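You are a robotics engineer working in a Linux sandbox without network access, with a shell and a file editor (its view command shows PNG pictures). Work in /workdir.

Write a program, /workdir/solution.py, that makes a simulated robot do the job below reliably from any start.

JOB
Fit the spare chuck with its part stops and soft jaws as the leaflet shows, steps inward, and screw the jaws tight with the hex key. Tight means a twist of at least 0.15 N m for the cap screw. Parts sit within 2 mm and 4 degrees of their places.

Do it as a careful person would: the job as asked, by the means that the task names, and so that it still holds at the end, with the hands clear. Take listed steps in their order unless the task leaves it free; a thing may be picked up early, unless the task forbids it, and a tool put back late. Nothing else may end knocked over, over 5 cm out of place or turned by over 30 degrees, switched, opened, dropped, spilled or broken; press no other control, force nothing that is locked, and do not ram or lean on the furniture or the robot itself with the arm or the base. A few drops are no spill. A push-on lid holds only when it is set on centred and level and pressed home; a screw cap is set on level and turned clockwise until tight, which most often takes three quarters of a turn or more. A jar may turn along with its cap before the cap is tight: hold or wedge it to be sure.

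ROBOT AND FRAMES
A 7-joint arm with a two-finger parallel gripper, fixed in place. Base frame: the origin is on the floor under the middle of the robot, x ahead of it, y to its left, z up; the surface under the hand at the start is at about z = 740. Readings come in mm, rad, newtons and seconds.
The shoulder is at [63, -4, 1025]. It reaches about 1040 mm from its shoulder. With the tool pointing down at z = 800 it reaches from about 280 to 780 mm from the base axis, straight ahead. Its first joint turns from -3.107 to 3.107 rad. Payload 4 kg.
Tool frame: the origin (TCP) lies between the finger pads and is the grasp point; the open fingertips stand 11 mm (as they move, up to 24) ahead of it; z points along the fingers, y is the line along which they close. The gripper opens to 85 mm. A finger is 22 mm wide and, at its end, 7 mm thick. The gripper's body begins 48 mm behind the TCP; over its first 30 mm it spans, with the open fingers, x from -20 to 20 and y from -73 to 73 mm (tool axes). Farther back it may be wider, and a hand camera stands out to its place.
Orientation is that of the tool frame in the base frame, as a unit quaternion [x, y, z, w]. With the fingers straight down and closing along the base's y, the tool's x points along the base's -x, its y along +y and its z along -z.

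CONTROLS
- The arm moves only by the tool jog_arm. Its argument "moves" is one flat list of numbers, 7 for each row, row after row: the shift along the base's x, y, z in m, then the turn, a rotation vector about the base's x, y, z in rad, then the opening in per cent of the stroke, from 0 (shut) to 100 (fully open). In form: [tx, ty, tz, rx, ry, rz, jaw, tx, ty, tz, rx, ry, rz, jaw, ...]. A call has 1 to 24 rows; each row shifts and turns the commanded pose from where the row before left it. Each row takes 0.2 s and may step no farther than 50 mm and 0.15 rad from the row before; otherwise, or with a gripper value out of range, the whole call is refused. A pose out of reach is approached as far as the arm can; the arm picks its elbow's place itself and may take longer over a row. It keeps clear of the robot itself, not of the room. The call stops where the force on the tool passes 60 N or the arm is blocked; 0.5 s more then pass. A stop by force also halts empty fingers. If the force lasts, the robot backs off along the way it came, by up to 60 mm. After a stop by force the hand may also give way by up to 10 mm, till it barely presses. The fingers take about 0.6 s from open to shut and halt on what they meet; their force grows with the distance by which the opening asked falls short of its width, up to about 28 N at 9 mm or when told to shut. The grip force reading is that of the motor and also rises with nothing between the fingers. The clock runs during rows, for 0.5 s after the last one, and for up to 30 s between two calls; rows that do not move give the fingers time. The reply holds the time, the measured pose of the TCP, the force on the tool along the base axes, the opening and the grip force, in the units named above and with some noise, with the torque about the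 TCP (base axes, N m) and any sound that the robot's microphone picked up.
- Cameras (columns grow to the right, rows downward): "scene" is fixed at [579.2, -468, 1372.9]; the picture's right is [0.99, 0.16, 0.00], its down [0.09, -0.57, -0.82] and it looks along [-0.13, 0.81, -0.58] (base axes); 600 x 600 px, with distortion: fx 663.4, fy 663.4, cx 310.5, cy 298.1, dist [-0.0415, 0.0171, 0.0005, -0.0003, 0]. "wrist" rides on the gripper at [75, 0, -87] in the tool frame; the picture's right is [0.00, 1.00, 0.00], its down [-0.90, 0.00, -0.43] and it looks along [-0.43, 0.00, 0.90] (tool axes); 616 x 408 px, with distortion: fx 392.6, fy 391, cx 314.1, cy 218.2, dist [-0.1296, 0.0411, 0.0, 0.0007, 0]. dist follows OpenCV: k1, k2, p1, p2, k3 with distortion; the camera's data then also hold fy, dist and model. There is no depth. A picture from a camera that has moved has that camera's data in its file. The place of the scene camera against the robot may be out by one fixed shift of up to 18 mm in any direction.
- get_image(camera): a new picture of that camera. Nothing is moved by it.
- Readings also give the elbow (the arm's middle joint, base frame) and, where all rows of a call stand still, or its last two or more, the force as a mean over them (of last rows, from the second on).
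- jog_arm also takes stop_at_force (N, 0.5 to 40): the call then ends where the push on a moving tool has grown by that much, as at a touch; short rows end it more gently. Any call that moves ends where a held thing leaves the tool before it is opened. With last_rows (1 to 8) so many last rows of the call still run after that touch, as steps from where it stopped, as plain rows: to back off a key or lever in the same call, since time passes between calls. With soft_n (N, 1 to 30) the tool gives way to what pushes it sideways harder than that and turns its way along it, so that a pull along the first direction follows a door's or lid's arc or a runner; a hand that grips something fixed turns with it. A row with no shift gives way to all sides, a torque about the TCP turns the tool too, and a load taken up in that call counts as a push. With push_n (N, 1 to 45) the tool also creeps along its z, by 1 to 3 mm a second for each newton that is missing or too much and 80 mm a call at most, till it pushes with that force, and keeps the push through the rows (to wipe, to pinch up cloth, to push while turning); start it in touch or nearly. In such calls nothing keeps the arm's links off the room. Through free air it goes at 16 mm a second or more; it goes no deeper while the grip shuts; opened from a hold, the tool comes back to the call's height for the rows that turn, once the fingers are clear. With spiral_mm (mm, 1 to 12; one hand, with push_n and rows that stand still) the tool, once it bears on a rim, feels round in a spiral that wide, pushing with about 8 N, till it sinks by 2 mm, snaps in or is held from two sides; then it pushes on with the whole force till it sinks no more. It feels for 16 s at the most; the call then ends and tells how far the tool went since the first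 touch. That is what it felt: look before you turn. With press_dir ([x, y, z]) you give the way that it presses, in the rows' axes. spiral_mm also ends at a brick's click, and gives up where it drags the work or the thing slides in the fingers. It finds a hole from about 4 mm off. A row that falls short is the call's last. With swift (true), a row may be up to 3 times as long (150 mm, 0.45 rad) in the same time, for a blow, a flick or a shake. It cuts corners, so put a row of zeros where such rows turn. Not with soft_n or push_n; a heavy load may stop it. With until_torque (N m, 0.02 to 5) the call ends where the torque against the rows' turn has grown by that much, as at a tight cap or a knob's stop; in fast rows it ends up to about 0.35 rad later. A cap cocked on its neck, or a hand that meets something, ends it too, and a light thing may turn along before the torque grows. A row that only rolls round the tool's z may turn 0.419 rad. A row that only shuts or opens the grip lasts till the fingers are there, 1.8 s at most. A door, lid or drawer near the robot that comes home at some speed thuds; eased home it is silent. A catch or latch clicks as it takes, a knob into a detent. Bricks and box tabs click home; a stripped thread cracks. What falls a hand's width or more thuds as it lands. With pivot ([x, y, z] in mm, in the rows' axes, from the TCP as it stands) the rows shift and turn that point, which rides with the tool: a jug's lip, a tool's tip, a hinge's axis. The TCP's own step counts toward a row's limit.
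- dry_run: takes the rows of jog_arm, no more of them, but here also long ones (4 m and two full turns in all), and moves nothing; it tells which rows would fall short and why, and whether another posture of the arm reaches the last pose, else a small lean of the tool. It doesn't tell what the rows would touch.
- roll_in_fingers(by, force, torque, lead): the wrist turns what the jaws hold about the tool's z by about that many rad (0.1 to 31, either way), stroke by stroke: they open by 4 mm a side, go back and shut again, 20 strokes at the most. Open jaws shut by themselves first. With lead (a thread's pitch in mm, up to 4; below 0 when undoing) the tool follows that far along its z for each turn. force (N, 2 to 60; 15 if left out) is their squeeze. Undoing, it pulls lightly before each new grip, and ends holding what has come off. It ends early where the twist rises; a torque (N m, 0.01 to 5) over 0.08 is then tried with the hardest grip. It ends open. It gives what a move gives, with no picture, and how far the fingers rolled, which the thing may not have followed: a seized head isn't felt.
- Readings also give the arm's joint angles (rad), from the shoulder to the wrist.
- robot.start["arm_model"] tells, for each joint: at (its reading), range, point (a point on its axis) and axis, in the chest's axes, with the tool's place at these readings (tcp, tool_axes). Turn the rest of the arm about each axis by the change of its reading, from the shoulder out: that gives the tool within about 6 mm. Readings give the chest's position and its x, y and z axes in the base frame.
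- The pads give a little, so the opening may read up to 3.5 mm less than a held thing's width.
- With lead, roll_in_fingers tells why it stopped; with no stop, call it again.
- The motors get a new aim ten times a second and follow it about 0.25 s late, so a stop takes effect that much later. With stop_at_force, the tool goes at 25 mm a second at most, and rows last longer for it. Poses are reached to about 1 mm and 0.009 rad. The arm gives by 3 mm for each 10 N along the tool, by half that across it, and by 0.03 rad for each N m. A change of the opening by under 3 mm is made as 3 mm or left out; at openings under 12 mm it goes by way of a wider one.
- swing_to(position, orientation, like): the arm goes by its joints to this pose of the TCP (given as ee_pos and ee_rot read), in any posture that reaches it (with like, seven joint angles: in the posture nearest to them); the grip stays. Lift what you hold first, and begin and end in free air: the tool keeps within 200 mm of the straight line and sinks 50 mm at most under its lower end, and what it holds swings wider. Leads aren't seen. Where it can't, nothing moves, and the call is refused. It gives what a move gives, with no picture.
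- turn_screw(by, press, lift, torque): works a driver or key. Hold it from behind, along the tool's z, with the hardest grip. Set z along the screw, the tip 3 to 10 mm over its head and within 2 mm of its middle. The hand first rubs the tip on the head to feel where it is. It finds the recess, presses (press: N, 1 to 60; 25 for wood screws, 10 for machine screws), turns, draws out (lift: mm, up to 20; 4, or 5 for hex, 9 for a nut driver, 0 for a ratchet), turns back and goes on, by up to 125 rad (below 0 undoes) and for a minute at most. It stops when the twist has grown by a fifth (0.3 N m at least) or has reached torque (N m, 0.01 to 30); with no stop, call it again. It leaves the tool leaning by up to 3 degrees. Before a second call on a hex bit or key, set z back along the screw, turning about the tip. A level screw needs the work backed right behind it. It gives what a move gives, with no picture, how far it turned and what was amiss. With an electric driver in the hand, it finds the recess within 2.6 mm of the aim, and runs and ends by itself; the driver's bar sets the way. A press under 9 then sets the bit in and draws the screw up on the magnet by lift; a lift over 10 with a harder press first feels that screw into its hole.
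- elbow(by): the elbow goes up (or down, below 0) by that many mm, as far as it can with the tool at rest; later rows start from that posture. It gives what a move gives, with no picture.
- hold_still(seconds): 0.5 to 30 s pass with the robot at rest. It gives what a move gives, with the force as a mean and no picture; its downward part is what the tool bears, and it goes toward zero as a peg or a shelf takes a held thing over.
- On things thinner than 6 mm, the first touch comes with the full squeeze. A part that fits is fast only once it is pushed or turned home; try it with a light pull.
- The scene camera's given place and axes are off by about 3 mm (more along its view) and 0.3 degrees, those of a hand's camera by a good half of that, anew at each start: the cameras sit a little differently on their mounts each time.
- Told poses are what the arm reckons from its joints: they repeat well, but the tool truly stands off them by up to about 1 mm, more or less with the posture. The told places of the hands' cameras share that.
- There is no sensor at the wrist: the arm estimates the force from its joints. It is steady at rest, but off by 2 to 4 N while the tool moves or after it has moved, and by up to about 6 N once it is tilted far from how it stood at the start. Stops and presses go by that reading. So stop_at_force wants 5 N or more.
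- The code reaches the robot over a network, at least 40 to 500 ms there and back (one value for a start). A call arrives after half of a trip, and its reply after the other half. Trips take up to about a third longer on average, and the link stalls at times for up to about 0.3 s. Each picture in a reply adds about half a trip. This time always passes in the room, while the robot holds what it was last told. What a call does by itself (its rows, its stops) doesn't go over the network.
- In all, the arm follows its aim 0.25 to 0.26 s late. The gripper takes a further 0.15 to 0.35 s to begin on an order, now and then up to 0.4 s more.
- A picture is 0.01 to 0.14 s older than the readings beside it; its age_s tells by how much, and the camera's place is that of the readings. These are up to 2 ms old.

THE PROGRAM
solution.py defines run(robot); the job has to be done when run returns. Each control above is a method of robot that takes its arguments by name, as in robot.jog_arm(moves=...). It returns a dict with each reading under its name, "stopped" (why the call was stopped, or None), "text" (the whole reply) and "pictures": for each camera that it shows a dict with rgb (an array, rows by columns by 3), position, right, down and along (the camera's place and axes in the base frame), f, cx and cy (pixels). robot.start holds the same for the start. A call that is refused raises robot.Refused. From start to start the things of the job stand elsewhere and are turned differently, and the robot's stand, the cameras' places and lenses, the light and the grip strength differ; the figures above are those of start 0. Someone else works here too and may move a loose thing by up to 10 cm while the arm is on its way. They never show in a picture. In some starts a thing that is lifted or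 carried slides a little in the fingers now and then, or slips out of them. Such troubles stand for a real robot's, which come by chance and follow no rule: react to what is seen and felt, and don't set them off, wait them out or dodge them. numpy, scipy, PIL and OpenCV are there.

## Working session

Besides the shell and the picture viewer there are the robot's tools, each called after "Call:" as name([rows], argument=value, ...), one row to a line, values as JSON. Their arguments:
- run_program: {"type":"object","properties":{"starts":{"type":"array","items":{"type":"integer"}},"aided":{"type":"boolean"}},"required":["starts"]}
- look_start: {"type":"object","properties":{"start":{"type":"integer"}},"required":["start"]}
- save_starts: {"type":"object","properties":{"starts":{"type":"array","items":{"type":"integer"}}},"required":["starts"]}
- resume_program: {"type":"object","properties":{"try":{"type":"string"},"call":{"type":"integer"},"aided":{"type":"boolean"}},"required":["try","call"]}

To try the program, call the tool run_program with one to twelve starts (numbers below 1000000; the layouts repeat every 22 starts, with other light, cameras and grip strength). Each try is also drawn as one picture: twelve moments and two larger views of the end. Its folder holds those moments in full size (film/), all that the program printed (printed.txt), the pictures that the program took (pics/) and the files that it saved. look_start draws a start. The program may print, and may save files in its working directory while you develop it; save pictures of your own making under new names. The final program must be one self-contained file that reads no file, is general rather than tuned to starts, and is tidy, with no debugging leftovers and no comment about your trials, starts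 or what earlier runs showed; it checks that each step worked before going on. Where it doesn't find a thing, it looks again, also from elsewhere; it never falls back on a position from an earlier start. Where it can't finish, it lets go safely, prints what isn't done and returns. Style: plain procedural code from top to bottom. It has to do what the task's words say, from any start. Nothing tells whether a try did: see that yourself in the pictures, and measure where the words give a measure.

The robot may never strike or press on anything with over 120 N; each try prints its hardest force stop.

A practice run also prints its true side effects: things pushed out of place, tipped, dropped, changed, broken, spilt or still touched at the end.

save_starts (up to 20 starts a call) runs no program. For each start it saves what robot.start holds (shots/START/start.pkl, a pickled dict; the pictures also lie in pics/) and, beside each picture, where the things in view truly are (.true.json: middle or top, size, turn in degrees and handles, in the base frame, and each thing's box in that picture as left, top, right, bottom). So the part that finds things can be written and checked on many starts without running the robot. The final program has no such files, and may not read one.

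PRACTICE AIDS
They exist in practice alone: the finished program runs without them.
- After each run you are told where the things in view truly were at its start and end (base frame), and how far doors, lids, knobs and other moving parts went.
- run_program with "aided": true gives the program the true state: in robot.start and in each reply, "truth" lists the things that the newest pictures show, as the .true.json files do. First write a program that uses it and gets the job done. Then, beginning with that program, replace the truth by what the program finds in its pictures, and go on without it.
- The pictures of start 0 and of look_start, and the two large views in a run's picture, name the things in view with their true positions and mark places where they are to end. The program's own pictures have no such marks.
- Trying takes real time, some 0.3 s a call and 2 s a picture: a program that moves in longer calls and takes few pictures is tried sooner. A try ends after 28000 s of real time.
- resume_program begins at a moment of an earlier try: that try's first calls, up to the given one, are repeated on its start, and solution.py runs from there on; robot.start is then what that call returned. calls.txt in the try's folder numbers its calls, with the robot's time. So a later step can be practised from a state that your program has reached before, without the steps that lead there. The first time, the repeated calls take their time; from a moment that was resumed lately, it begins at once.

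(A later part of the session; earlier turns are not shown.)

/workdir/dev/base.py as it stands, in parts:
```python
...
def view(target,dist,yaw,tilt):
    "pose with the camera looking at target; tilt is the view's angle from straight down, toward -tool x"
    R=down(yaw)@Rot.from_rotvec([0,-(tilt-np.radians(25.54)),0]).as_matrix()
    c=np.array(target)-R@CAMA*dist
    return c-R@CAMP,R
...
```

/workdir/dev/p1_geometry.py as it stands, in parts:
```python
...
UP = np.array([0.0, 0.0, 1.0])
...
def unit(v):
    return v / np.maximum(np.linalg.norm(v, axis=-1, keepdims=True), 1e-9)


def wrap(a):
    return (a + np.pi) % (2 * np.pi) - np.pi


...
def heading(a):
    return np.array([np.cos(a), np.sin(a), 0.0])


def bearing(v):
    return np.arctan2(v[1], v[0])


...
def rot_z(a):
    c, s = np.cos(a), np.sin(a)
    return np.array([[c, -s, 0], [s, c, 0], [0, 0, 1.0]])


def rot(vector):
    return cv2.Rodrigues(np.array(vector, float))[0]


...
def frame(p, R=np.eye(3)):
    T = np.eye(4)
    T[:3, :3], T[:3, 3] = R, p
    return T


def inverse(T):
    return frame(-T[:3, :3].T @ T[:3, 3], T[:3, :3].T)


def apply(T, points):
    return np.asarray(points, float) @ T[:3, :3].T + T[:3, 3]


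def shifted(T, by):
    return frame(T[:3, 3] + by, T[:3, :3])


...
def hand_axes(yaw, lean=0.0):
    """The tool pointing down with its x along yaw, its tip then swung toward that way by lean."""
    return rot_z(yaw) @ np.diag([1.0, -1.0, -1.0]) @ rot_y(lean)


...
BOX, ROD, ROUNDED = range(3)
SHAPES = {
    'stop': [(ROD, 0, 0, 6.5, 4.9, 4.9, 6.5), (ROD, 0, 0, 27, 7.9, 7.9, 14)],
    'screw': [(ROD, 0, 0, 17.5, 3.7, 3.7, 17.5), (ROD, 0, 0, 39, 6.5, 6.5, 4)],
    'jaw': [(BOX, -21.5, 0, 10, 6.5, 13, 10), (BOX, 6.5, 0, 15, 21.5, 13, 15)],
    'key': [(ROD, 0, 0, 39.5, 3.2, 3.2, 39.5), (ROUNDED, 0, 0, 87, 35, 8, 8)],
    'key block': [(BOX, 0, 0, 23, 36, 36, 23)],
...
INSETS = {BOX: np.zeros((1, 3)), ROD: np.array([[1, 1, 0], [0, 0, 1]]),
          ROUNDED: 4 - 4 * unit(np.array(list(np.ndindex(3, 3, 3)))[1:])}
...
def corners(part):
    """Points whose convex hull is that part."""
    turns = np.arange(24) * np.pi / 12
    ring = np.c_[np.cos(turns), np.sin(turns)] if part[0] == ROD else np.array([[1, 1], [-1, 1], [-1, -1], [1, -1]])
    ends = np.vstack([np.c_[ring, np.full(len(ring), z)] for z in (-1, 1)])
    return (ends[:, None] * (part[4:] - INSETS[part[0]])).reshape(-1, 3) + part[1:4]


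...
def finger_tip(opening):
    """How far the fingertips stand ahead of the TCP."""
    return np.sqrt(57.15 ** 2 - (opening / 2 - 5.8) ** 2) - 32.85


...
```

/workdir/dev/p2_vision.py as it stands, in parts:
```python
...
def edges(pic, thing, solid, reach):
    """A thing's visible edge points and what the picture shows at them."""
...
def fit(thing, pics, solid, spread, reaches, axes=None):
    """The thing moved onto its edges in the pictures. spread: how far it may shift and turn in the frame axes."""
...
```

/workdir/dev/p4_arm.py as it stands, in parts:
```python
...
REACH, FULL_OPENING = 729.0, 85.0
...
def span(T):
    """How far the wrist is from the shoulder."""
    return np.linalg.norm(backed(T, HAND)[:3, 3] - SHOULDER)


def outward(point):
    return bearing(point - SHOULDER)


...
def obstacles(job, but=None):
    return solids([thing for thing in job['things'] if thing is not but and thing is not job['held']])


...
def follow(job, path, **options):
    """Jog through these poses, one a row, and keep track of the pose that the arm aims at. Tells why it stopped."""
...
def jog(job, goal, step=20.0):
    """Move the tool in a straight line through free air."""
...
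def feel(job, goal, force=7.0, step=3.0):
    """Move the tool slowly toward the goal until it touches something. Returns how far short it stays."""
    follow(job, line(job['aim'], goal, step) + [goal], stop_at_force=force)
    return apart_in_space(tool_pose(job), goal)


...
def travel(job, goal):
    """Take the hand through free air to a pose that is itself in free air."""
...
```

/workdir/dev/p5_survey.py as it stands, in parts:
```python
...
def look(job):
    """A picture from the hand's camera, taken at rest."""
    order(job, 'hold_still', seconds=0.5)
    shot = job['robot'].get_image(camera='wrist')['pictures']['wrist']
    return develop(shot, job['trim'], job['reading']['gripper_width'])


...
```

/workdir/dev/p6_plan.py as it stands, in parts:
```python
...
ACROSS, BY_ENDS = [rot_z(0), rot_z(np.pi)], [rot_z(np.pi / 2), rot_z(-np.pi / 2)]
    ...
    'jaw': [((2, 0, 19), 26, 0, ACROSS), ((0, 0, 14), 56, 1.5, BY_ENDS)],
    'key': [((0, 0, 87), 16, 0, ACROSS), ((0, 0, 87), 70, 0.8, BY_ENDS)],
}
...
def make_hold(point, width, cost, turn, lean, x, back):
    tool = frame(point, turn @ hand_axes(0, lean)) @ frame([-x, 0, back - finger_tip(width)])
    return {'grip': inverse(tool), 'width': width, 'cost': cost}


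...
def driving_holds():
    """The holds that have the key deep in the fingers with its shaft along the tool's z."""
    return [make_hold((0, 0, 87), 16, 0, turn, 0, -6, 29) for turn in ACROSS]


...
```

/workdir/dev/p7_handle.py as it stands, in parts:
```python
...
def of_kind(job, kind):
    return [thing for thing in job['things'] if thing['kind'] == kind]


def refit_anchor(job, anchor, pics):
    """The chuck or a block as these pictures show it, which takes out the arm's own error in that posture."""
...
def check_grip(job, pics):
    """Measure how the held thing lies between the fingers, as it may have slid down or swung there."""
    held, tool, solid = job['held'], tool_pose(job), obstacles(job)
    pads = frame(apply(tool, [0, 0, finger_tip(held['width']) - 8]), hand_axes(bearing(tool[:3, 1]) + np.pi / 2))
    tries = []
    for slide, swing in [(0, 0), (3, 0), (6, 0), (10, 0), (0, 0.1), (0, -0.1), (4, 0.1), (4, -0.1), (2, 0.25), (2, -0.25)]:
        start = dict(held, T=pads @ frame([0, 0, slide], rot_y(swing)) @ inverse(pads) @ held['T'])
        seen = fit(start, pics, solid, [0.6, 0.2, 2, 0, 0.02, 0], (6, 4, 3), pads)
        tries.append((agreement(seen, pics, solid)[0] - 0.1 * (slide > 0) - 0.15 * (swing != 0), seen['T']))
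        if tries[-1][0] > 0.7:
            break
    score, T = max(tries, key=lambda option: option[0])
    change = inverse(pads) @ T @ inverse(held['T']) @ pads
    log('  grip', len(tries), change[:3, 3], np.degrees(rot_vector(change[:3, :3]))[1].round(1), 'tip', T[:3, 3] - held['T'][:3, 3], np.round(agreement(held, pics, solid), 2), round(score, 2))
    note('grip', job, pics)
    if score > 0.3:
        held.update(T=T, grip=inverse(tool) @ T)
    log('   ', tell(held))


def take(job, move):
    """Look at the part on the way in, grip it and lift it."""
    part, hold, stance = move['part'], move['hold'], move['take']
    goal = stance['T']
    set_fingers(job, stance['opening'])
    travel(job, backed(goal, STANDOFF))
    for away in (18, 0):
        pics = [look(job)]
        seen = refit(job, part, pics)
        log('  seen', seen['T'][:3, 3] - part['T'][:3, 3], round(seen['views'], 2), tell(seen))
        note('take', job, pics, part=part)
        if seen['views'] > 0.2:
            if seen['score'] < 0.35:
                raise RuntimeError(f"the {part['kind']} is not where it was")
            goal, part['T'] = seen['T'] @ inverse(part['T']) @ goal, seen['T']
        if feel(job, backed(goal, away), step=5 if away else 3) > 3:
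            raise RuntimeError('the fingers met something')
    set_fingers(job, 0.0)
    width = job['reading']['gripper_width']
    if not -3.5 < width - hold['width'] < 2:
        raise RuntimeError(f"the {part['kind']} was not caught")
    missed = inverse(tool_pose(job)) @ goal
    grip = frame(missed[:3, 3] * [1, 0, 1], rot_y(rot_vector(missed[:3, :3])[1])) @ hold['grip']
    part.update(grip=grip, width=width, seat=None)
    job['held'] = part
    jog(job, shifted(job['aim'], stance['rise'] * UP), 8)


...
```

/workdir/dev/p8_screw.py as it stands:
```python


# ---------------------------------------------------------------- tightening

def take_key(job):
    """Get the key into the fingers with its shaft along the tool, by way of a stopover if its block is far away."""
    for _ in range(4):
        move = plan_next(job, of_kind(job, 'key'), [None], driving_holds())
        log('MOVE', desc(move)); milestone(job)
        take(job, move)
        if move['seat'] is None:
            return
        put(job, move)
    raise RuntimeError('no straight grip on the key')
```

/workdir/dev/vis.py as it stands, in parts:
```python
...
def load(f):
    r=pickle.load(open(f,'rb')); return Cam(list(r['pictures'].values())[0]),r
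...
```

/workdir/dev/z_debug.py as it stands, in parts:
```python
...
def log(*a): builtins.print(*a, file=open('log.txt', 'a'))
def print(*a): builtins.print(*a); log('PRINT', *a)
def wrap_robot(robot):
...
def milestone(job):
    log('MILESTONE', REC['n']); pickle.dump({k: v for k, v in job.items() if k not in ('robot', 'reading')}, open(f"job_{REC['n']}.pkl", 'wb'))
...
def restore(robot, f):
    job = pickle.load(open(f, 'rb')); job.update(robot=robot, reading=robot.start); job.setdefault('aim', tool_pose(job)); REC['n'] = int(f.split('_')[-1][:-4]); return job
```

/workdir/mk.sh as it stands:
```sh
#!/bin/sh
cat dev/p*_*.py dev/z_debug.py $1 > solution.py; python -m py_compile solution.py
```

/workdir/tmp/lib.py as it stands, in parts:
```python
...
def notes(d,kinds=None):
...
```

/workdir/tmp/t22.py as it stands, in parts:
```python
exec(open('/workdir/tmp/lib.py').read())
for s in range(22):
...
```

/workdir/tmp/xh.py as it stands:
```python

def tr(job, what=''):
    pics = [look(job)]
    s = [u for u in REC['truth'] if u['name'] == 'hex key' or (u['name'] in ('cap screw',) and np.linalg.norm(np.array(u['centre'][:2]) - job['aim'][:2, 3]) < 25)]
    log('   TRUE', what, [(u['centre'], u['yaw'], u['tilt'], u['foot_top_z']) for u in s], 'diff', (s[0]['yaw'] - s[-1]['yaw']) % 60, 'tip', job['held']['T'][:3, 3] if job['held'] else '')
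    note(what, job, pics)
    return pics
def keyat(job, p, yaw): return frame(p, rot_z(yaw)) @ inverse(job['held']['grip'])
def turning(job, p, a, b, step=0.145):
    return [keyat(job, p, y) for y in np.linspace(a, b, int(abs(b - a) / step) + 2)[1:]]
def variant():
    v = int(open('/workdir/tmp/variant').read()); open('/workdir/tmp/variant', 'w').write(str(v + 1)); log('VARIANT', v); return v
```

View /workdir/tmp/a.png

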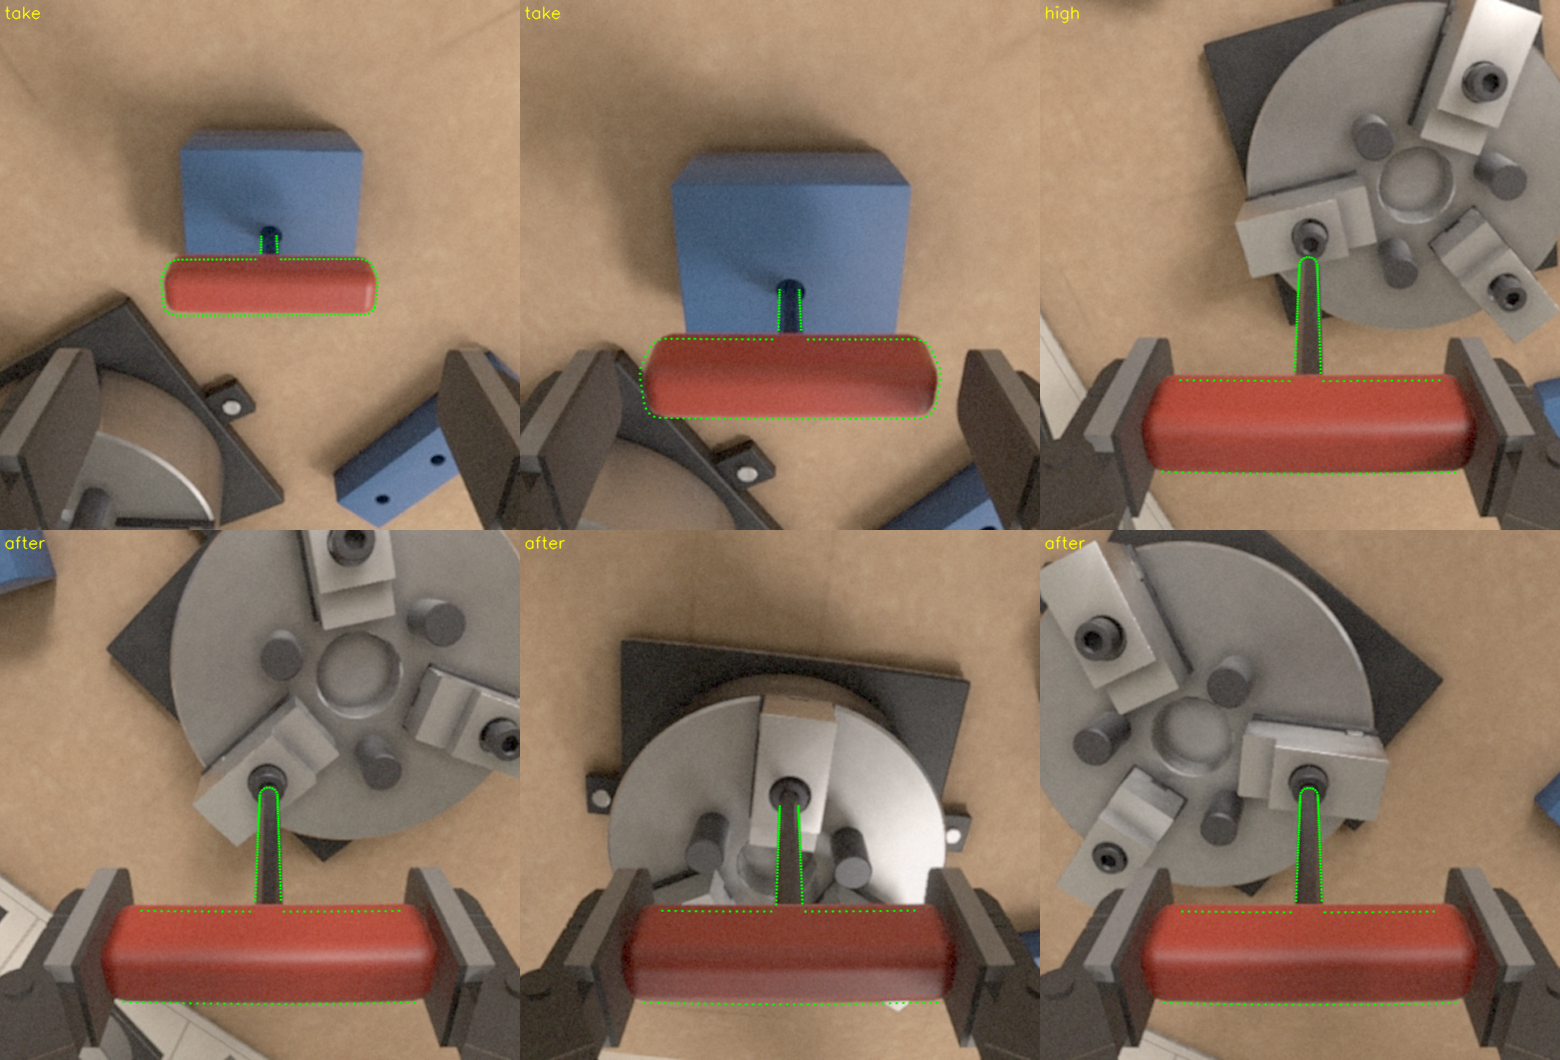

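```bash
cd /workdir; cat > tmp/t23.py <<'E'
exec(open('/workdir/tmp/lib.py').read())
from scipy.optimize import least_squares
data=[]
for d in ['018','020','021','022']:
    for what,pics,job,more in notes(f'runs/{d}_start5',['take']):
        data.append((pics,more['part'],obstacles(job,more['part'])))
def setm(x):
    hx,hy,z0,z1,r,rs=x
    SHAPES['key']=[(ROD,0,0,z0/2,rs,rs,z0/2),(ROUNDED,0,0,(z0+z1)/2,hx,hy,(z1-z0)/2)]
    INSETS[ROUNDED]=r-r*unit(np.array(list(np.ndindex(3,3,3)))[1:]); corners.cache_clear()
def res(x,show=False):
    setm(x); out=[]
    for pics,h,solid in data:
        s=fit(h,pics,solid,[1,1,0.2,0.005,0.005,0.03],(5,3))
        m=edges(pics[0],s,solid,4); g=m['rise']>0.05
        out.append(np.mean(np.minimum(m['offset'][g]**2,4)))
    if show: print(np.round(x,2),np.round(np.sqrt(out),2),np.mean(out))
    return np.mean(out)
x=np.array([35,8,79,95,4,3.2]); best=res(x,True)
for step in (1,0.5,0.25,0.25,0.12):
    for i in range(6):
        for sg in (1,-1):
            while True:
                y=x.copy(); y[i]+=sg*step*(0.4 if i in(0,1,5) else 1); c=res(y)
                if c<best: x,best=y,c
                else: break
    res(x,True)
E
OMP_NUM_THREADS=1 python tmp/t23.py
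```

```text
[35.   8.  79.  95.   4.   3.2] [0.75 1.12 0.83 1.17 1.08 1.43 0.8  1.16] 1.137378618047236
[34.6  7.6 76.  95.   4.   3.6] [0.37 0.46 0.35 0.39 0.51 0.86 0.38 0.46] 0.24855527078947875
[34.4  7.6 75.5 95.   4.   3.6] [0.39 0.46 0.35 0.39 0.38 0.69 0.39 0.43] 0.2004145024574534
[34.3  7.7 76.  95.   4.   3.4] [0.35 0.4  0.34 0.34 0.41 0.61 0.32 0.36] 0.161326825068692
[34.3  7.7 76.  95.   4.   3.4] [0.35 0.4  0.34 0.34 0.41 0.61 0.32 0.36] 0.161326825068692
[34.35  7.7  76.   95.    4.12  3.4 ] [0.35 0.41 0.34 0.36 0.4  0.59 0.31 0.35] 0.15771933888162482
```

```bash
cd /workdir; python - <<'E'
s=open('dev/p1_geometry.py').read()
s=s.replace("[(ROD, 0, 0, 39.5, 3.2, 3.2, 39.5), (ROUNDED, 0, 0, 87, 35, 8, 8)]","[(ROD, 0, 0, 38, 3.4, 3.4, 38), (ROUNDED, 0, 0, 85.5, 34.4, 7.7, 9.5)]")
open('dev/p1_geometry.py','w').write(s)
s=open('dev/p6_plan.py').read()
s=s.replace("'key': [((0, 0, 87), 16, 0, ACROSS), ((0, 0, 87), 70, 0.8, BY_ENDS)]","'key': [((0, 0, 85.5), 16, 0, ACROSS), ((0, 0, 85.5), 70, 0.8, BY_ENDS)]")
s=s.replace("make_hold((0, 0, 87), 16, 0, turn, 0, -6, 29) for turn in ACROSS","make_hold((0, 0, 85.5), 70, 0, turn, 0, 0, 26) for turn in BY_ENDS")
s=s.replace("The holds that have the key deep in the fingers with its shaft along the tool's z.","The holds on the ends of the key's handle, with its shaft along the tool's z and in the camera's view.")
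s=s.replace("return {'grip': inverse(tool), 'width': width, 'cost': cost}","return {'grip': inverse(tool), 'point': point, 'width': width, 'cost': cost}")
open('dev/p6_plan.py','w').write(s)
s=open('dev/p7_handle.py').read()
s=s.replace("pads = frame(apply(tool, [0, 0, finger_tip(held['width']) - 8]), hand_axes(bearing(tool[:3, 1]) + np.pi / 2))","pads = frame(apply(held['T'], held['point']), hand_axes(bearing(tool[:3, 1]) + np.pi / 2))")
s=s.replace("[0.6, 0.2, 2, 0, 0.02, 0]","[0.6, 0.2, 2, 0.005, 0.02, 0]")
s=s.replace("part.update(grip=grip, width=width, seat=None)","part.update(grip=grip, point=hold['point'], width=width, seat=None)")
open('dev/p7_handle.py','w').write(s)
s=open('dev/p8_screw.py').read()
s+='''

def key_pose(job, axes, yaw, height, aside=0.0):
    """The tool pose that has the key's tip that high in the frame axes, turned by yaw about their z."""
    return axes @ frame(height * UP + aside, rot_z(yaw)) @ inverse(job['held']['grip'])


def screw_axes(job, head):
    """A frame on a screw's head to turn the key in, leant toward the robot as far as the reach asks for."""
    for lean in np.arange(0, 0.09, 0.005):
        axes = frame(head, rot(lean * np.cross(heading(outward(head)), UP)))
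        if max(span(key_pose(job, axes, yaw, 0)) for yaw in range(7)) < REACH - 7:
            break
    return axes


def twist(job):
    return job['reading']['torque'][2]


def tighten(job, screw):
    key, seat = job['held'], screw['seat']
    head = seat['rest'] @ frame(43 * UP)
    first = outward(screw['T'][:3, 3]) + STROKE / 2 + bearing(key['grip'][:3, 0])
    axes = screw_axes(job, (job['chuck']['T'] @ head)[:3, 3])
    travel(job, key_pose(job, axes, first, 22))
    yaw = first
    for count in range(14):
        yaw = first + wrap(6 * (yaw + 0.05 - first)) / 6
        jog(job, key_pose(job, axes, yaw, 22))
        pics = [look(job)]
        check_grip(job, pics)
        axes = screw_axes(job, (refit_anchor(job, job['chuck'], pics)['T'] @ head)[:3, 3])
        log('  axes', axes[:3, 3], axes[:3, 2], 'grip', key['grip'][:3, 3], key['grip'][:3, 2]); tr(job, 'high')
        jog(job, key_pose(job, axes, yaw, 3 - min(count, 6)))
        feel(job, key_pose(job, axes, yaw, -16), step=2.5); tr(job, 'touch')
        height = apply(inverse(axes), (job['aim'] @ key['grip'])[:3, 3])[2]
        wobble = [0.6, 1.2, 1.8, 0][(count - 7) % 4] if count >= 7 else 0
        yaws = np.linspace(yaw, yaw - STROKE, 38)[1:]
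        stopped = follow(job, [key_pose(job, axes, y, height, wobble * heading(y * 1.2 + count)) for y in yaws], push_n=10, until_torque=0.4)
        tr(job, 'stroke'); log('  off', apply(inverse(axes), key['T'][:3, 3]))
        yaw = bearing((inverse(axes) @ job['aim'] @ key['grip'])[:3, 0])
        if stopped:
            milestone(job)
            for k in list(range(1, 9)) + [7, 6.5, 6]:
                follow(job, [key_pose(job, axes, yaw - 0.05 * k, height)] * 2)
                tr(job, f'step {k} twist {twist(job)}')
            jog(job, shifted(job['aim'], 30 * UP), 3)
            tr(job, 'out')
            return
        jog(job, key_pose(job, axes, yaw, 22), 10)
        follow(job, [job['aim'] @ frame(0, rot_z(-STROKE * k / 13)) for k in range(1, 14)])
'''
s=s.replace("def take_key","STROKE = 5 * np.pi / 3\n\n\ndef take_key")
open('dev/p8_screw.py','w').write(s)
E
cat > tmp/x3.py <<'E'
def run(robot):
    robot = wrap_robot(robot)
    job = restore(robot, '/workdir/runs/017_start5/job_295.pkl')
    try:
        take_key(job)
        for screw in of_kind(job, 'screw'):
            screw['seat']['rest'][:2, 3] *= 52.05 / 52.3
            milestone(job)
            tighten(job, screw)
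    except Exception: print(traceback.format_exc())
E
./mk.sh "tmp/xh.py tmp/x3.py"; cat > lg.sh <<'E'
#!/bin/sh
# lg.sh RUNDIR PATTERN
grep -E "$2" $1/log.txt | sed -e 's/stopped in row/ROW/; s/the force on the tool changed.*/force/; s/jog_arm .*rows.//; s/; the commanded.*//' | cut -c1-${3:-200}
E
chmod +x lg.sh
```

```text
(no output)
```

Call:
resume_program(try="017_start5", call=295, aided=true)

```text
start 5: the program ran to its end; ended at 772 s after 171 calls; force stops 1, the hardest at 60 N; side effects: ck key is still touched; picture: runs/023_start5/film.png
truly, at the start (base frame, mm): part stop middle [416.0, 528.0, 760.0], turned 23.0 degrees; soft jaw middle [663.0, 474.0, 755.0], turned -128.0 degrees; part stop middle [436.0, 312.0, 760.0], turned 67.0 degrees; soft jaw middle [466.0, 579.0, 755.0], turned 175.0 degrees; part stop middle [481.0, 352.0, 760.0], turned -94.0 degrees; soft jaw middle [673.0, 374.0, 755.0], turned -141.0 degrees; cap screw middle [439.0, -44.0, 745.0], turned 166.0 degrees; cap screw middle [539.0, -35.0, 767.0], turned -53.0 degrees; cap screw middle [586.0, -159.0, 745.0], turned -175.0 degrees; screw block middle [524.0, 8.0, 753.0], turned -71.0 degrees; hex key middle [704.0, 20.0, 793.0], turned -120.0 degrees; key block middle [704.0, 20.0, 763.0], turned -120.0 degrees
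truly, at the end (base frame, mm): part stop middle [627.0, 169.0, 808.0], turned 8.0 degrees; soft jaw middle [584.0, 154.0, 822.0], turned -119.0 degrees; part stop middle [575.0, 200.0, 808.0], turned -66.0 degrees; soft jaw middle [663.0, 199.0, 822.0], turned 0.0 degrees; part stop middle [627.0, 230.0, 808.0], turned 117.0 degrees; soft jaw middle [584.0, 246.0, 822.0], turned 119.0 degrees; cap screw middle [662.0, 200.0, 825.0], turned -65.0 degrees; cap screw middle [584.0, 155.0, 826.0], turned -167.0 degrees; cap screw middle [584.0, 245.0, 826.0], turned 178.0 degrees; hex key middle [594.0, 172.0, 919.0], turned 152.0 degrees; screw block middle [524.0, 8.0, 753.0], turned -71.0 degrees; key block middle [704.0, 20.0, 763.0], turned -120.0 degrees; stop block middle [520.0, 450.0, 751.0], turned -90.0 degrees; leaflet middle [957.0, 264.0, 873.0], turned -87.0 degrees
```

```bash
cd /workdir; ./lg.sh runs/023_start5 "TRUE (touch|stroke|step|out)|  off|axes|heard|torque gr|PRINT|Error" 150 | sed -e 's/\.0\([],]\)/\1/g'
```

```text
  axes [662.28 199.68 846.93] [0. 0. 1.] grip [-0.21  0.8  76.63] [-0.   -0.01 -1.  ]
   TRUE touch [([662, 200, 826], 103, 0, [804, 847]), ([662, 200, 894], -99, 1, [846, 941])] diff 22.0 tip [661.71 199.78 846.
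   TRUE stroke [([662, 200, 825], -63, 0, [804, 847]), ([657, 203, 890], 86, 8, [839, 940])] diff 31.0 tip [635.48 203.13 830.
  off [-26.8    3.45 -16.07]
   TRUE step 1 twist -0.1 [([662, 200, 825], -66, 0, [804, 847]), ([657, 203, 890], 83, 7, [839, 940])] diff 31.0 tip [635.81 
   TRUE step 2 twist -0.03 [([662, 200, 825], -69, 0, [804, 847]), ([658, 203, 890], 81, 7, [839, 940])] diff 30.0 tip [636.05
   TRUE step 3 twist 0.07 [([662, 200, 825], -70, 0, [804, 847]), ([657, 204, 890], 80, 8, [840, 940])] diff 30.0 tip [636.16 
   TRUE step 4 twist 0.07 [([662, 200, 825], -70, 0, [804, 847]), ([657, 203, 890], 80, 8, [840, 940])] diff 30.0 tip [636.16 
   TRUE step 5 twist 0.09 [([662, 200, 825], -70, 0, [804, 847]), ([657, 203, 890], 80, 8, [840, 940])] diff 30.0 tip [635.71 
   TRUE step 6 twist 0.1 [([662, 200, 825], -70, 0, [804, 847]), ([657, 203, 890], 80, 8, [840, 940])] diff 30.0 tip [635.16 2
   TRUE step 7 twist 0.12 [([662, 200, 825], -70, 0, [804, 847]), ([656, 204, 890], 80, 9, [839, 940])] diff 30.0 tip [634.69 
   TRUE step 8 twist 0.1 [([662, 200, 825], -70, 0, [804, 847]), ([656, 204, 890], 80, 9, [839, 940])] diff 30.0 tip [634.38 2
   TRUE step 7 twist 0.02 [([662, 200, 825], -68, 0, [804, 847]), ([656, 204, 890], 82, 9, [839, 940])] diff 30.0 tip [633.7  
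   TRUE step 6.5 twist -0.05 [([662, 200, 825], -66, 0, [804, 847]), ([656, 204, 890], 84, 9, [839, 940])] diff 30.0 tip [633.
   TRUE step 6 twist -0.09 [([662, 200, 825], -65, 0, [804, 847]), ([656, 204, 890], 85, 9, [839, 940])] diff 30.0 tip [633.58
   TRUE out [([662, 200, 825], -65, 0, [804, 847]), ([662, 199, 924], 79, 11, [875, 974])] diff 36.0 tip [641.55 201.39 865.8 
  axes [584.33 245.13 846.58] [0. 0. 1.] grip [-0.21  0.8  76.63] [-0.   -0.01 -1.  ]
   TRUE touch [([584, 245, 826], 178, 0, [804, 847]), ([566, 247, 889], -95, 12, [840, 937])] diff 33.0 tip [584.11 245.27 830
#377 t671.5 , 'push_n': 10, 'until_torque': 0.4} -> [578.8, 238.8, 885.6] w69.5 F[-4.3, -0.1, -1.4] T[-0.32, -0.05, 0.05] q[0.54, 0.78, 0.22, 1.23, -0
   TRUE stroke [([584, 245, 826], 178, 0, [804, 847]), ([565, 254, 867], -143, 15, [817, 917])] diff 21.0 tip [575.73 237.53 8
  off [ -8.6   -7.6  -37.55]
   TRUE step 1 twist -0.03 [([584, 245, 826], 178, 0, [804, 847]), ([565, 255, 867], -146, 15, [817, 917])] diff 24.0 tip [574
   TRUE step 2 twist -0.07 [([584, 245, 826], 178, 0, [804, 847]), ([565, 254, 867], -149, 15, [817, 917])] diff 27.0 tip [573
   TRUE step 3 twist -0.04 [([584, 245, 826], 178, 0, [804, 847]), ([564, 255, 866], -151, 16, [816, 917])] diff 29.0 tip [571
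   TRUE step 4 twist 0.1 [([584, 245, 826], 178, 0, [804, 847]), ([564, 255, 866], -154, 15, [816, 916])] diff 32.0 tip [570.6
   TRUE step 5 twist 0.2 [([584, 245, 826], 178, 0, [804, 847]), ([564, 255, 866], -157, 15, [815, 916])] diff 35.0 tip [569.1
   TRUE step 6 twist 0.38 [([584, 245, 826], 178, 0, [804, 847]), ([564, 255, 865], -160, 15, [815, 916])] diff 38.0 tip [568.
   TRUE step 7 twist 0.37 [([584, 245, 826], 178, 0, [804, 847]), ([563, 255, 865], -162, 15, [814, 916])] diff 40.0 tip [566.
   TRUE step 8 twist 0.48 [([584, 245, 826], 178, 0, [804, 847]), ([563, 255, 865], -165, 15, [814, 916])] diff 43.0 tip [565.
   TRUE step 7 twist 0.32 [([584, 245, 826], 178, 0, [804, 847]), ([563, 255, 864], -163, 15, [814, 915])] diff 41.0 tip [566.
   TRUE step 6.5 twist 0.28 [([584, 245, 826], 178, 0, [804, 847]), ([564, 254, 864], -161, 15, [814, 915])] diff 39.0 tip [56
   TRUE step 6 twist 0.26 [([584, 245, 826], 178, 0, [804, 847]), ([564, 255, 864], -160, 15, [814, 915])] diff 38.0 tip [567.
   TRUE out [([584, 245, 826], 178, 0, [804, 847]), ([577, 263, 918], -160, 14, [870, 967])] diff 38.0 tip [584.07 244.33 860.
  axes [584.2  154.48 847.16] [0. 0. 1.] grip [-0.21  0.8  76.63] [-0.   -0.01 -1.  ]
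   TRUE touch [([584, 155, 826], -176, 0, [804, 847]), ([564, 158, 889], -103, 14, [840, 937])] diff 47.0 tip [584.01 154.85 8
#427 t729.6 , 'push_n': 10, 'until_torque': 0.4} -> [578.8, 155.1, 867.4] w69.5 F[-2.6, 0.8, 1] T[-0.12, -0.12, 0.02] q[0.5, 0.74, 0.39, 1.41, -0.31
   TRUE stroke [([584, 155, 826], -176, 0, [804, 847]), ([581, 176, 849], 170, 15, [799, 898])] diff 14.0 tip [577.   156.39 7
  off [ -7.21   1.91 -56.35]
   TRUE step 1 twist -0.02 [([584, 155, 826], -176, 0, [804, 847]), ([581, 176, 849], 167, 14, [799, 898])] diff 17.0 tip [576
   TRUE step 2 twist 0.05 [([584, 155, 826], -176, 0, [804, 847]), ([581, 176, 849], 164, 15, [799, 898])] diff 20.0 tip [575.
   TRUE step 3 twist 0.12 [([584, 155, 826], -176, 0, [804, 847]), ([582, 177, 849], 161, 15, [799, 898])] diff 23.0 tip [574.
   TRUE step 4 twist 0.26 [([584, 155, 826], -176, 0, [804, 847]), ([582, 177, 849], 159, 15, [799, 898])] diff 25.0 tip [573.
   TRUE step 5 twist 0.17 [([584, 155, 826], -176, 0, [804, 847]), ([582, 178, 849], 156, 15, [799, 898])] diff 28.0 tip [572.
   TRUE step 6 twist 0.16 [([584, 155, 826], -176, 0, [804, 847]), ([582, 178, 849], 153, 15, [799, 898])] diff 31.0 tip [572.
   TRUE step 7 twist 0.15 [([584, 155, 826], -176, 0, [804, 847]), ([582, 178, 849], 150, 15, [799, 899])] diff 34.0 tip [571.
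   TRUE step 8 twist 0.24 [([584, 155, 826], -176, 0, [804, 847]), ([583, 179, 849], 148, 15, [798, 899])] diff 36.0 tip [570.
   TRUE step 7 twist 0.23 [([584, 155, 826], -176, 0, [804, 847]), ([583, 179, 849], 151, 15, [798, 899])] diff 33.0 tip [571.
   TRUE step 6.5 twist 0.17 [([584, 155, 826], -176, 0, [804, 847]), ([583, 179, 849], 152, 15, [799, 899])] diff 32.0 tip [57
   TRUE step 6 twist 0.2 [([584, 155, 826], -176, 0, [804, 847]), ([583, 179, 849], 153, 15, [799, 898])] diff 31.0 tip [572.8
   TRUE out [([584, 155, 826], -167, 0, [804, 847]), ([594, 172, 919], 152, 14, [871, 968])] diff 41.0 tip [585.1  154.15 861.
```

```bash
cd /workdir; ./lg.sh runs/023_start5 "^#(31[0-9]|32[0-8]) .*(jog|swing)|force on the tool pass|60 N" 260; python - <<'E'
exec(open('/workdir/tmp/lib.py').read())
with open('runs/023_start5/record.pkl','rb') as f:
    for i in range(32):
        n,k,r=pickle.load(f)
        if n=='jog_arm' and i>18: print(i+295, Rotation.from_quat(r['ee_rot']).as_matrix()[:,2], r['stopped'])
E
```

```text
#310 t566.5 } -> [661.6, 199.9, 945.1] w69.5 F[-1.2, 1.2, -0.8] T[-0.14, -0.25, -0.15] q[0.32, 0.87, -0.01, 0.83, 0.01, 1.44, -0.48] 
#315 t571.2 } -> [662.3, 199.6, 926.9] w69.5 F[-1.1, -0.8, -2.4] T[0.07, -0.28, -0.06] q[0.31, 0.88, -0.01, 0.86, 0.0, 1.4, -0.47] 
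#316 t572.9 , 'stop_at_force': 7.0} -> [662.3, 199.8, 922.7] w69.5 F[-2.1, 0.9, -0.5] T[-0.15, -0.3, 0.06] q[0.31, 0.89, -0.01, 0.87, 0.0, 1.38, -0.47] {'stopped': "ROW 5: force
#319 t580.2 , 'push_n': 10, 'until_torque': 0.4} -> [641.5, 204.8, 907.4] w72.4 F[-0.8, -0.6, -1.2] T[-0.06, 0.03, -0.04] q[0.69, 1.08, 1.1, 0.86, -0.86, 1.66, -3.08] {'stopped': 'ROW 23: the force on the tool passed its limit at 60 N (the readings are from af
#322 t583.2 } -> [641.9, 206.2, 907.4] w72.4 F[1.1, -1.4, -0.6] T[-0.25, -0.26, -0.1] q[0.73, 1.17, 1.38, 0.87, -1.1, 1.77, -3.06] 
#325 t586.2 } -> [642.0, 207.0, 907.6] w72.0 F[2.3, 3.1, -1.5] T[-0.37, -0.34, -0.03] q[0.74, 1.28, 1.67, 0.87, -1.36, 1.91, -3.05] 
#328 t589.1 } -> [641.9, 207.2, 907.7] w72.0 F[3.3, 2.4, -1.9] T[-0.31, -0.38, 0.07] q[0.73, 1.36, 1.9, 0.88, -1.57, 2.02, -3.06] 
315 [-0.    0.01 -1.  ] None
316 [-0.    0.01 -1.  ] stopped in row 5: the force on the tool changed by as much as was asked; the commanded pose now lies on the row's line, as far along as the tool got
319 [-0.09 -0.04 -1.  ] stopped in row 23: the force on the tool passed its limit at 60 N (the readings are from after the stop); the commanded pose is now the measured one
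322 [-0.08 -0.03 -1.  ] None
325 [-0.08 -0.03 -1.  ] None
```

```bash
cd /workdir; sed -i "s/STROKE \/ 2 + bearing(key\['grip'\]\[:3, 0\])/STROKE \/ 2 - bearing(key['grip'][:3, 0])/" dev/p8_screw.py; ./mk.sh "tmp/xh.py tmp/x3.py"
```

```text
(no output)
```

Call:
resume_program(try="017_start5", call=295, aided=true)

```text
start 5: the program ran to its end; ended at 1370 s after 501 calls; force stops 0; side effects: ck key is still touched; picture: runs/024_start5/film.png
truly, at the start (base frame, mm): part stop middle [416.0, 528.0, 760.0], turned 23.0 degrees; soft jaw middle [663.0, 474.0, 755.0], turned -128.0 degrees; part stop middle [436.0, 312.0, 760.0], turned 67.0 degrees; soft jaw middle [466.0, 579.0, 755.0], turned 175.0 degrees; part stop middle [481.0, 352.0, 760.0], turned -94.0 degrees; soft jaw middle [673.0, 374.0, 755.0], turned -141.0 degrees; cap screw middle [439.0, -44.0, 745.0], turned 166.0 degrees; cap screw middle [539.0, -35.0, 767.0], turned -53.0 degrees; cap screw middle [586.0, -159.0, 745.0], turned -175.0 degrees; screw block middle [524.0, 8.0, 753.0], turned -71.0 degrees; hex key middle [704.0, 20.0, 793.0], turned -120.0 degrees; key block middle [704.0, 20.0, 763.0], turned -120.0 degrees
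truly, at the end (base frame, mm): part stop middle [627.0, 169.0, 808.0], turned 8.0 degrees; soft jaw middle [584.0, 154.0, 822.0], turned -120.0 degrees; part stop middle [575.0, 200.0, 808.0], turned -66.0 degrees; soft jaw middle [663.0, 200.0, 822.0], turned -1.0 degrees; part stop middle [627.0, 230.0, 808.0], turned 117.0 degrees; soft jaw middle [584.0, 245.0, 822.0], turned 120.0 degrees; cap screw middle [662.0, 200.0, 818.0], turned 60.0 degrees; cap screw middle [584.0, 155.0, 818.0], turned 136.0 degrees; cap screw middle [584.0, 245.0, 818.0], turned 145.0 degrees; hex key middle [585.0, 155.0, 912.0], turned -77.0 degrees; screw block middle [524.0, 8.0, 753.0], turned -71.0 degrees; key block middle [704.0, 20.0, 763.0], turned -120.0 degrees; stop block middle [520.0, 450.0, 751.0], turned -90.0 degrees; leaflet middle [957.0, 264.0, 873.0], turned -87.0 degrees
```

```bash
cd /workdir; cat > tmp/sl.py <<'E'
import sys,re
out=[]
for l in open(sys.argv[1]+'/log.txt'):
    m=re.match(r"\s+TRUE (.*?) \[\(\[(.*?)\], (.*?), (.*?), \[(.*?), (.*?)\]\), \(\[(.*?), (.*?), .*?\], (.*?), (.*?), \[(.*?), .*diff (\S+) tip (.*)",l)
    if m:
        g=m.groups()
        if g[0]=='high': continue
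        if g[0].startswith('step'): out.append(f" [{g[0][5:].replace('twist ','')} s{g[2][:-2]} k{g[8][:-2]}]"); continue
        out.append(f" | {g[0]} top {g[5][:-2]} tip {g[10][:-2]} tilt {g[9]} diff {g[11][:-2]}")
    elif l.startswith('  axes'): out.append('\n'+re.sub(r'\s+',' ',l[6:]).replace('[0. 0. 1.] ',''))
    elif l.startswith('  off'): out.append(re.sub(r'\s+',' ',l))
    elif 'PRINT' in l or 'heard' in l or 'limit' in l: out.append('\n'+l[:300])
print(''.join(out))
E
python tmp/sl.py runs/024_start5
```

```text
 [662.39 199.47 847.02] grip [-0.2 0.24 77.03] [-0. -0. -1.]  | touch top 847 tip 846 tilt 0 diff 22 | stroke top 846 tip 841 tilt 0 diff 33 off [ 0.17 0.67 -5.84] 
 [662.36 199.48 847. ] grip [-0.18 0.18 77.52] [-0. -0. -1.]  | touch top 846 tip 841 tilt 0 diff 29 | stroke top 845 tip 840 tilt 0 diff 31 off [ 0.65 0.64 -7.21] 
 [662.23 199.65 846.95] grip [-0.2 0.07 77.56] [-0. -0. -1.]  | touch top 845 tip 845 tilt 1 diff 29 | stroke top 844 tip 844 tilt 1 diff 40 off [-0.66 -0.99 -3.51] 
 [662.43 199.72 847.03] grip [ 0. 0.51 77.57] [-0.01 -0. -1. ]  | touch top 844 tip 843 tilt 0 diff 37 | stroke top 843 tip 842 tilt 0 diff 40 off [-0.08 0.46 -5.79] 
 [662.33 199.2 847. ] grip [ 0.17 0.03 77.58] [-0.01 -0. -1. ]  | touch top 843 tip 842 tilt 0 diff 37 | stroke top 842 tip 841 tilt 0 diff 39 off [ 0.36 0.78 -6.67] 
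 [662.34 199.4 847.04] grip [ 0.05 0.26 77.75] [-0.01 -0. -1. ]  | touch top 842 tip 841 tilt 0 diff 36 | stroke top 841 tip 840 tilt 0 diff 37 off [ 0.3 0.67 -8.08] 
 [662.43 199.7 846.96] grip [-0.21 0.52 77.64] [-0.01 -0. -1. ]  | touch top 841 tip 839 tilt 0 diff 34 | stroke top 840 tip 835 tilt 0 diff 35 off [ -0.12 0.74 -12.59] 
 [662.54 199.54 847.05] grip [-0.2 0.01 77.48] [-0.01 0. -1. ]  | touch top 840 tip 835 tilt 1 diff 30 | stroke top 840 tip 835 tilt 0 diff 32 off [ -0.76 -0.26 -12.93]  [1 -0.06 s77 k-18] [2 0.51 s77 k-20] [3 0.72 s74 k-23] [4 0.79 s71 k-25] [5 0.72 s68 k-28] [6 0.86 s65 k-31] [7 0.88 s63 k-34] [8 0.97 s60 k-37] [7 0.04 s60 k-35] [6.5 -0.02 s60 k-34] [6 0.02 s60 k-32] | out top 840 tip 865 tilt 0 diff 32
 [584.26 244.81 847.02] grip [ 0.26 0.24 77.39] [-0.01 0. -1. ]  | touch top 847 tip 842 tilt 0 diff 30 | stroke top 846 tip 841 tilt 0 diff 32 off [ 0.07 0.31 -6.62] 
 [584.16 244.62 847.09] grip [ 0.23 -0.04 77.18] [-0.01 0. -1. ]  | touch top 846 tip 845 tilt 0 diff 29 | stroke top 845 tip 840 tilt 0 diff 35 off [ 0.39 0.21 -7.37] 
 [584.15 244.76 847.06] grip [-0.16 -0.17 76.74] [-0. 0. -1.]  | touch top 845 tip 844 tilt 1 diff 31 | stroke top 844 tip 839 tilt 0 diff 35 off [ 0.5 0.28 -8. ] 
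 [584.21 244.75 846.99] grip [-0.16 0.09 77.1 ] [-0. 0. -1.]  | touch top 844 tip 839 tilt 1 diff 29 | stroke top 843 tip 838 tilt 0 diff 30 off [ 0.11 0.19 -9.39] 
 [584.31 244.94 846.99] grip [-0.13 -0.21 77.09] [-0. 0. -1.]  | touch top 843 tip 838 tilt 1 diff 27 | stroke top 842 tip 837 tilt 1 diff 30 off [ 0.26 0.36 -10.18] 
 [584.06 244.84 846.91] grip [-0.17 0.08 77.14] [-0. 0. -1.]  | touch top 842 tip 837 tilt 0 diff 28 | stroke top 841 tip 836 tilt 0 diff 31 off [ 0.15 0.36 -11.35] 
 [584.12 244.89 846.93] grip [-0.41 -0.04 77.14] [-0. 0. -1.]  | touch top 841 tip 836 tilt 0 diff 28 | stroke top 840 tip 835 tilt 0 diff 30 off [ 0.27 0.35 -12.46] 
 [584.33 244.6 846.92] grip [-0.49 0.07 77.2 ] [-0. 0. -1.]  | touch top 840 tip 835 tilt 0 diff 27 | stroke top 840 tip 835 tilt 0 diff 31 off [ -0.25 -0.4 -13.02]  [1 -0.26 s162 k8] [2 -0.01 s162 k6] [3 0.32 s159 k2] [4 0.33 s156 k0] [5 0.45 s153 k-3] [6 0.54 s151 k-6] [7 0.61 s148 k-9] [8 0.72 s145 k-12] [7 -0.12 s145 k-9] [6.5 -0.13 s145 k-8] [6 -0.08 s145 k-6] | out top 840 tip 862 tilt 0 diff 31
 [584.22 154.54 846.96] grip [-0.78 0.15 77.03] [ 0. 0. -1.]  | touch top 847 tip 846 tilt 0 diff 45 | stroke top 846 tip 845 tilt 0 diff 48 off [ 0.54 0.56 -2.39] 
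 [584.13 154.55 846.98] grip [-0.86 -0.14 76.77] [ 0.01 0. -1. ]  | touch top 846 tip 845 tilt 0 diff 44 | stroke top 845 tip 844 tilt 0 diff 49 off [ 0.71 0.46 -3.25] 
 [584.13 154.26 846.96] grip [-0.57 -0.45 76.92] [ 0.01 0.01 -1. ]  | touch top 845 tip 844 tilt 0 diff 46 | stroke top 844 tip 843 tilt 1 diff 50 off [ 0.6 0.66 -4.38] 
 [584.09 154.59 847.03] grip [-0.68 -0.17 76.62] [ 0.01 0. -1. ]  | touch top 844 tip 843 tilt 0 diff 47 | stroke top 843 tip 842 tilt 0 diff 52 off [ 0.47 0.49 -5.26] 
 [584.19 154.33 846.99] grip [-0.68 -0.15 76.89] [ 0.01 0. -1. ]  | touch top 843 tip 842 tilt 1 diff 49 | stroke top 842 tip 841 tilt 0 diff 5 off [ 0.45 0.69 -6.09] 
 [584.1 154.45 847.05] grip [-0.58 0.04 76.92] [ 0.01 0. -1. ]  | touch top 842 tip 841 tilt 0 diff 2 | stroke top 841 tip 840 tilt 0 diff 15 off [ 0.33 0.55 -7.47] 
 [584.12 154.37 846.97] grip [-0.75 -0.13 76.86] [ 0.01 0. -1. ]  | touch top 841 tip 840 tilt 1 diff 12 | stroke top 840 tip 835 tilt 0 diff 29 off [ 0.31 0.8 -12.23] 
 [584.11 154.37 847. ] grip [-0.84 -0.24 77.05] [ 0.01 0. -1. ]  | touch top 840 tip 835 tilt 1 diff 26 | stroke top 840 tip 835 tilt 0 diff 33 off [ -0.27 0.32 -12.95]  [1 0.04 s153 k-63] [2 0.65 s152 k-65] [3 0.8 s149 k-68] [4 0.73 s146 k-70] [5 0.81 s144 k-73] [6 0.91 s141 k-76] [7 0.88 s138 k-79] [8 0.96 s136 k-81] [7 -0.09 s136 k-80] [6.5 -0.05 s136 k-79] [6 -0.04 s136 k-77] | out top 840 tip 864 tilt 0 diff 33
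```

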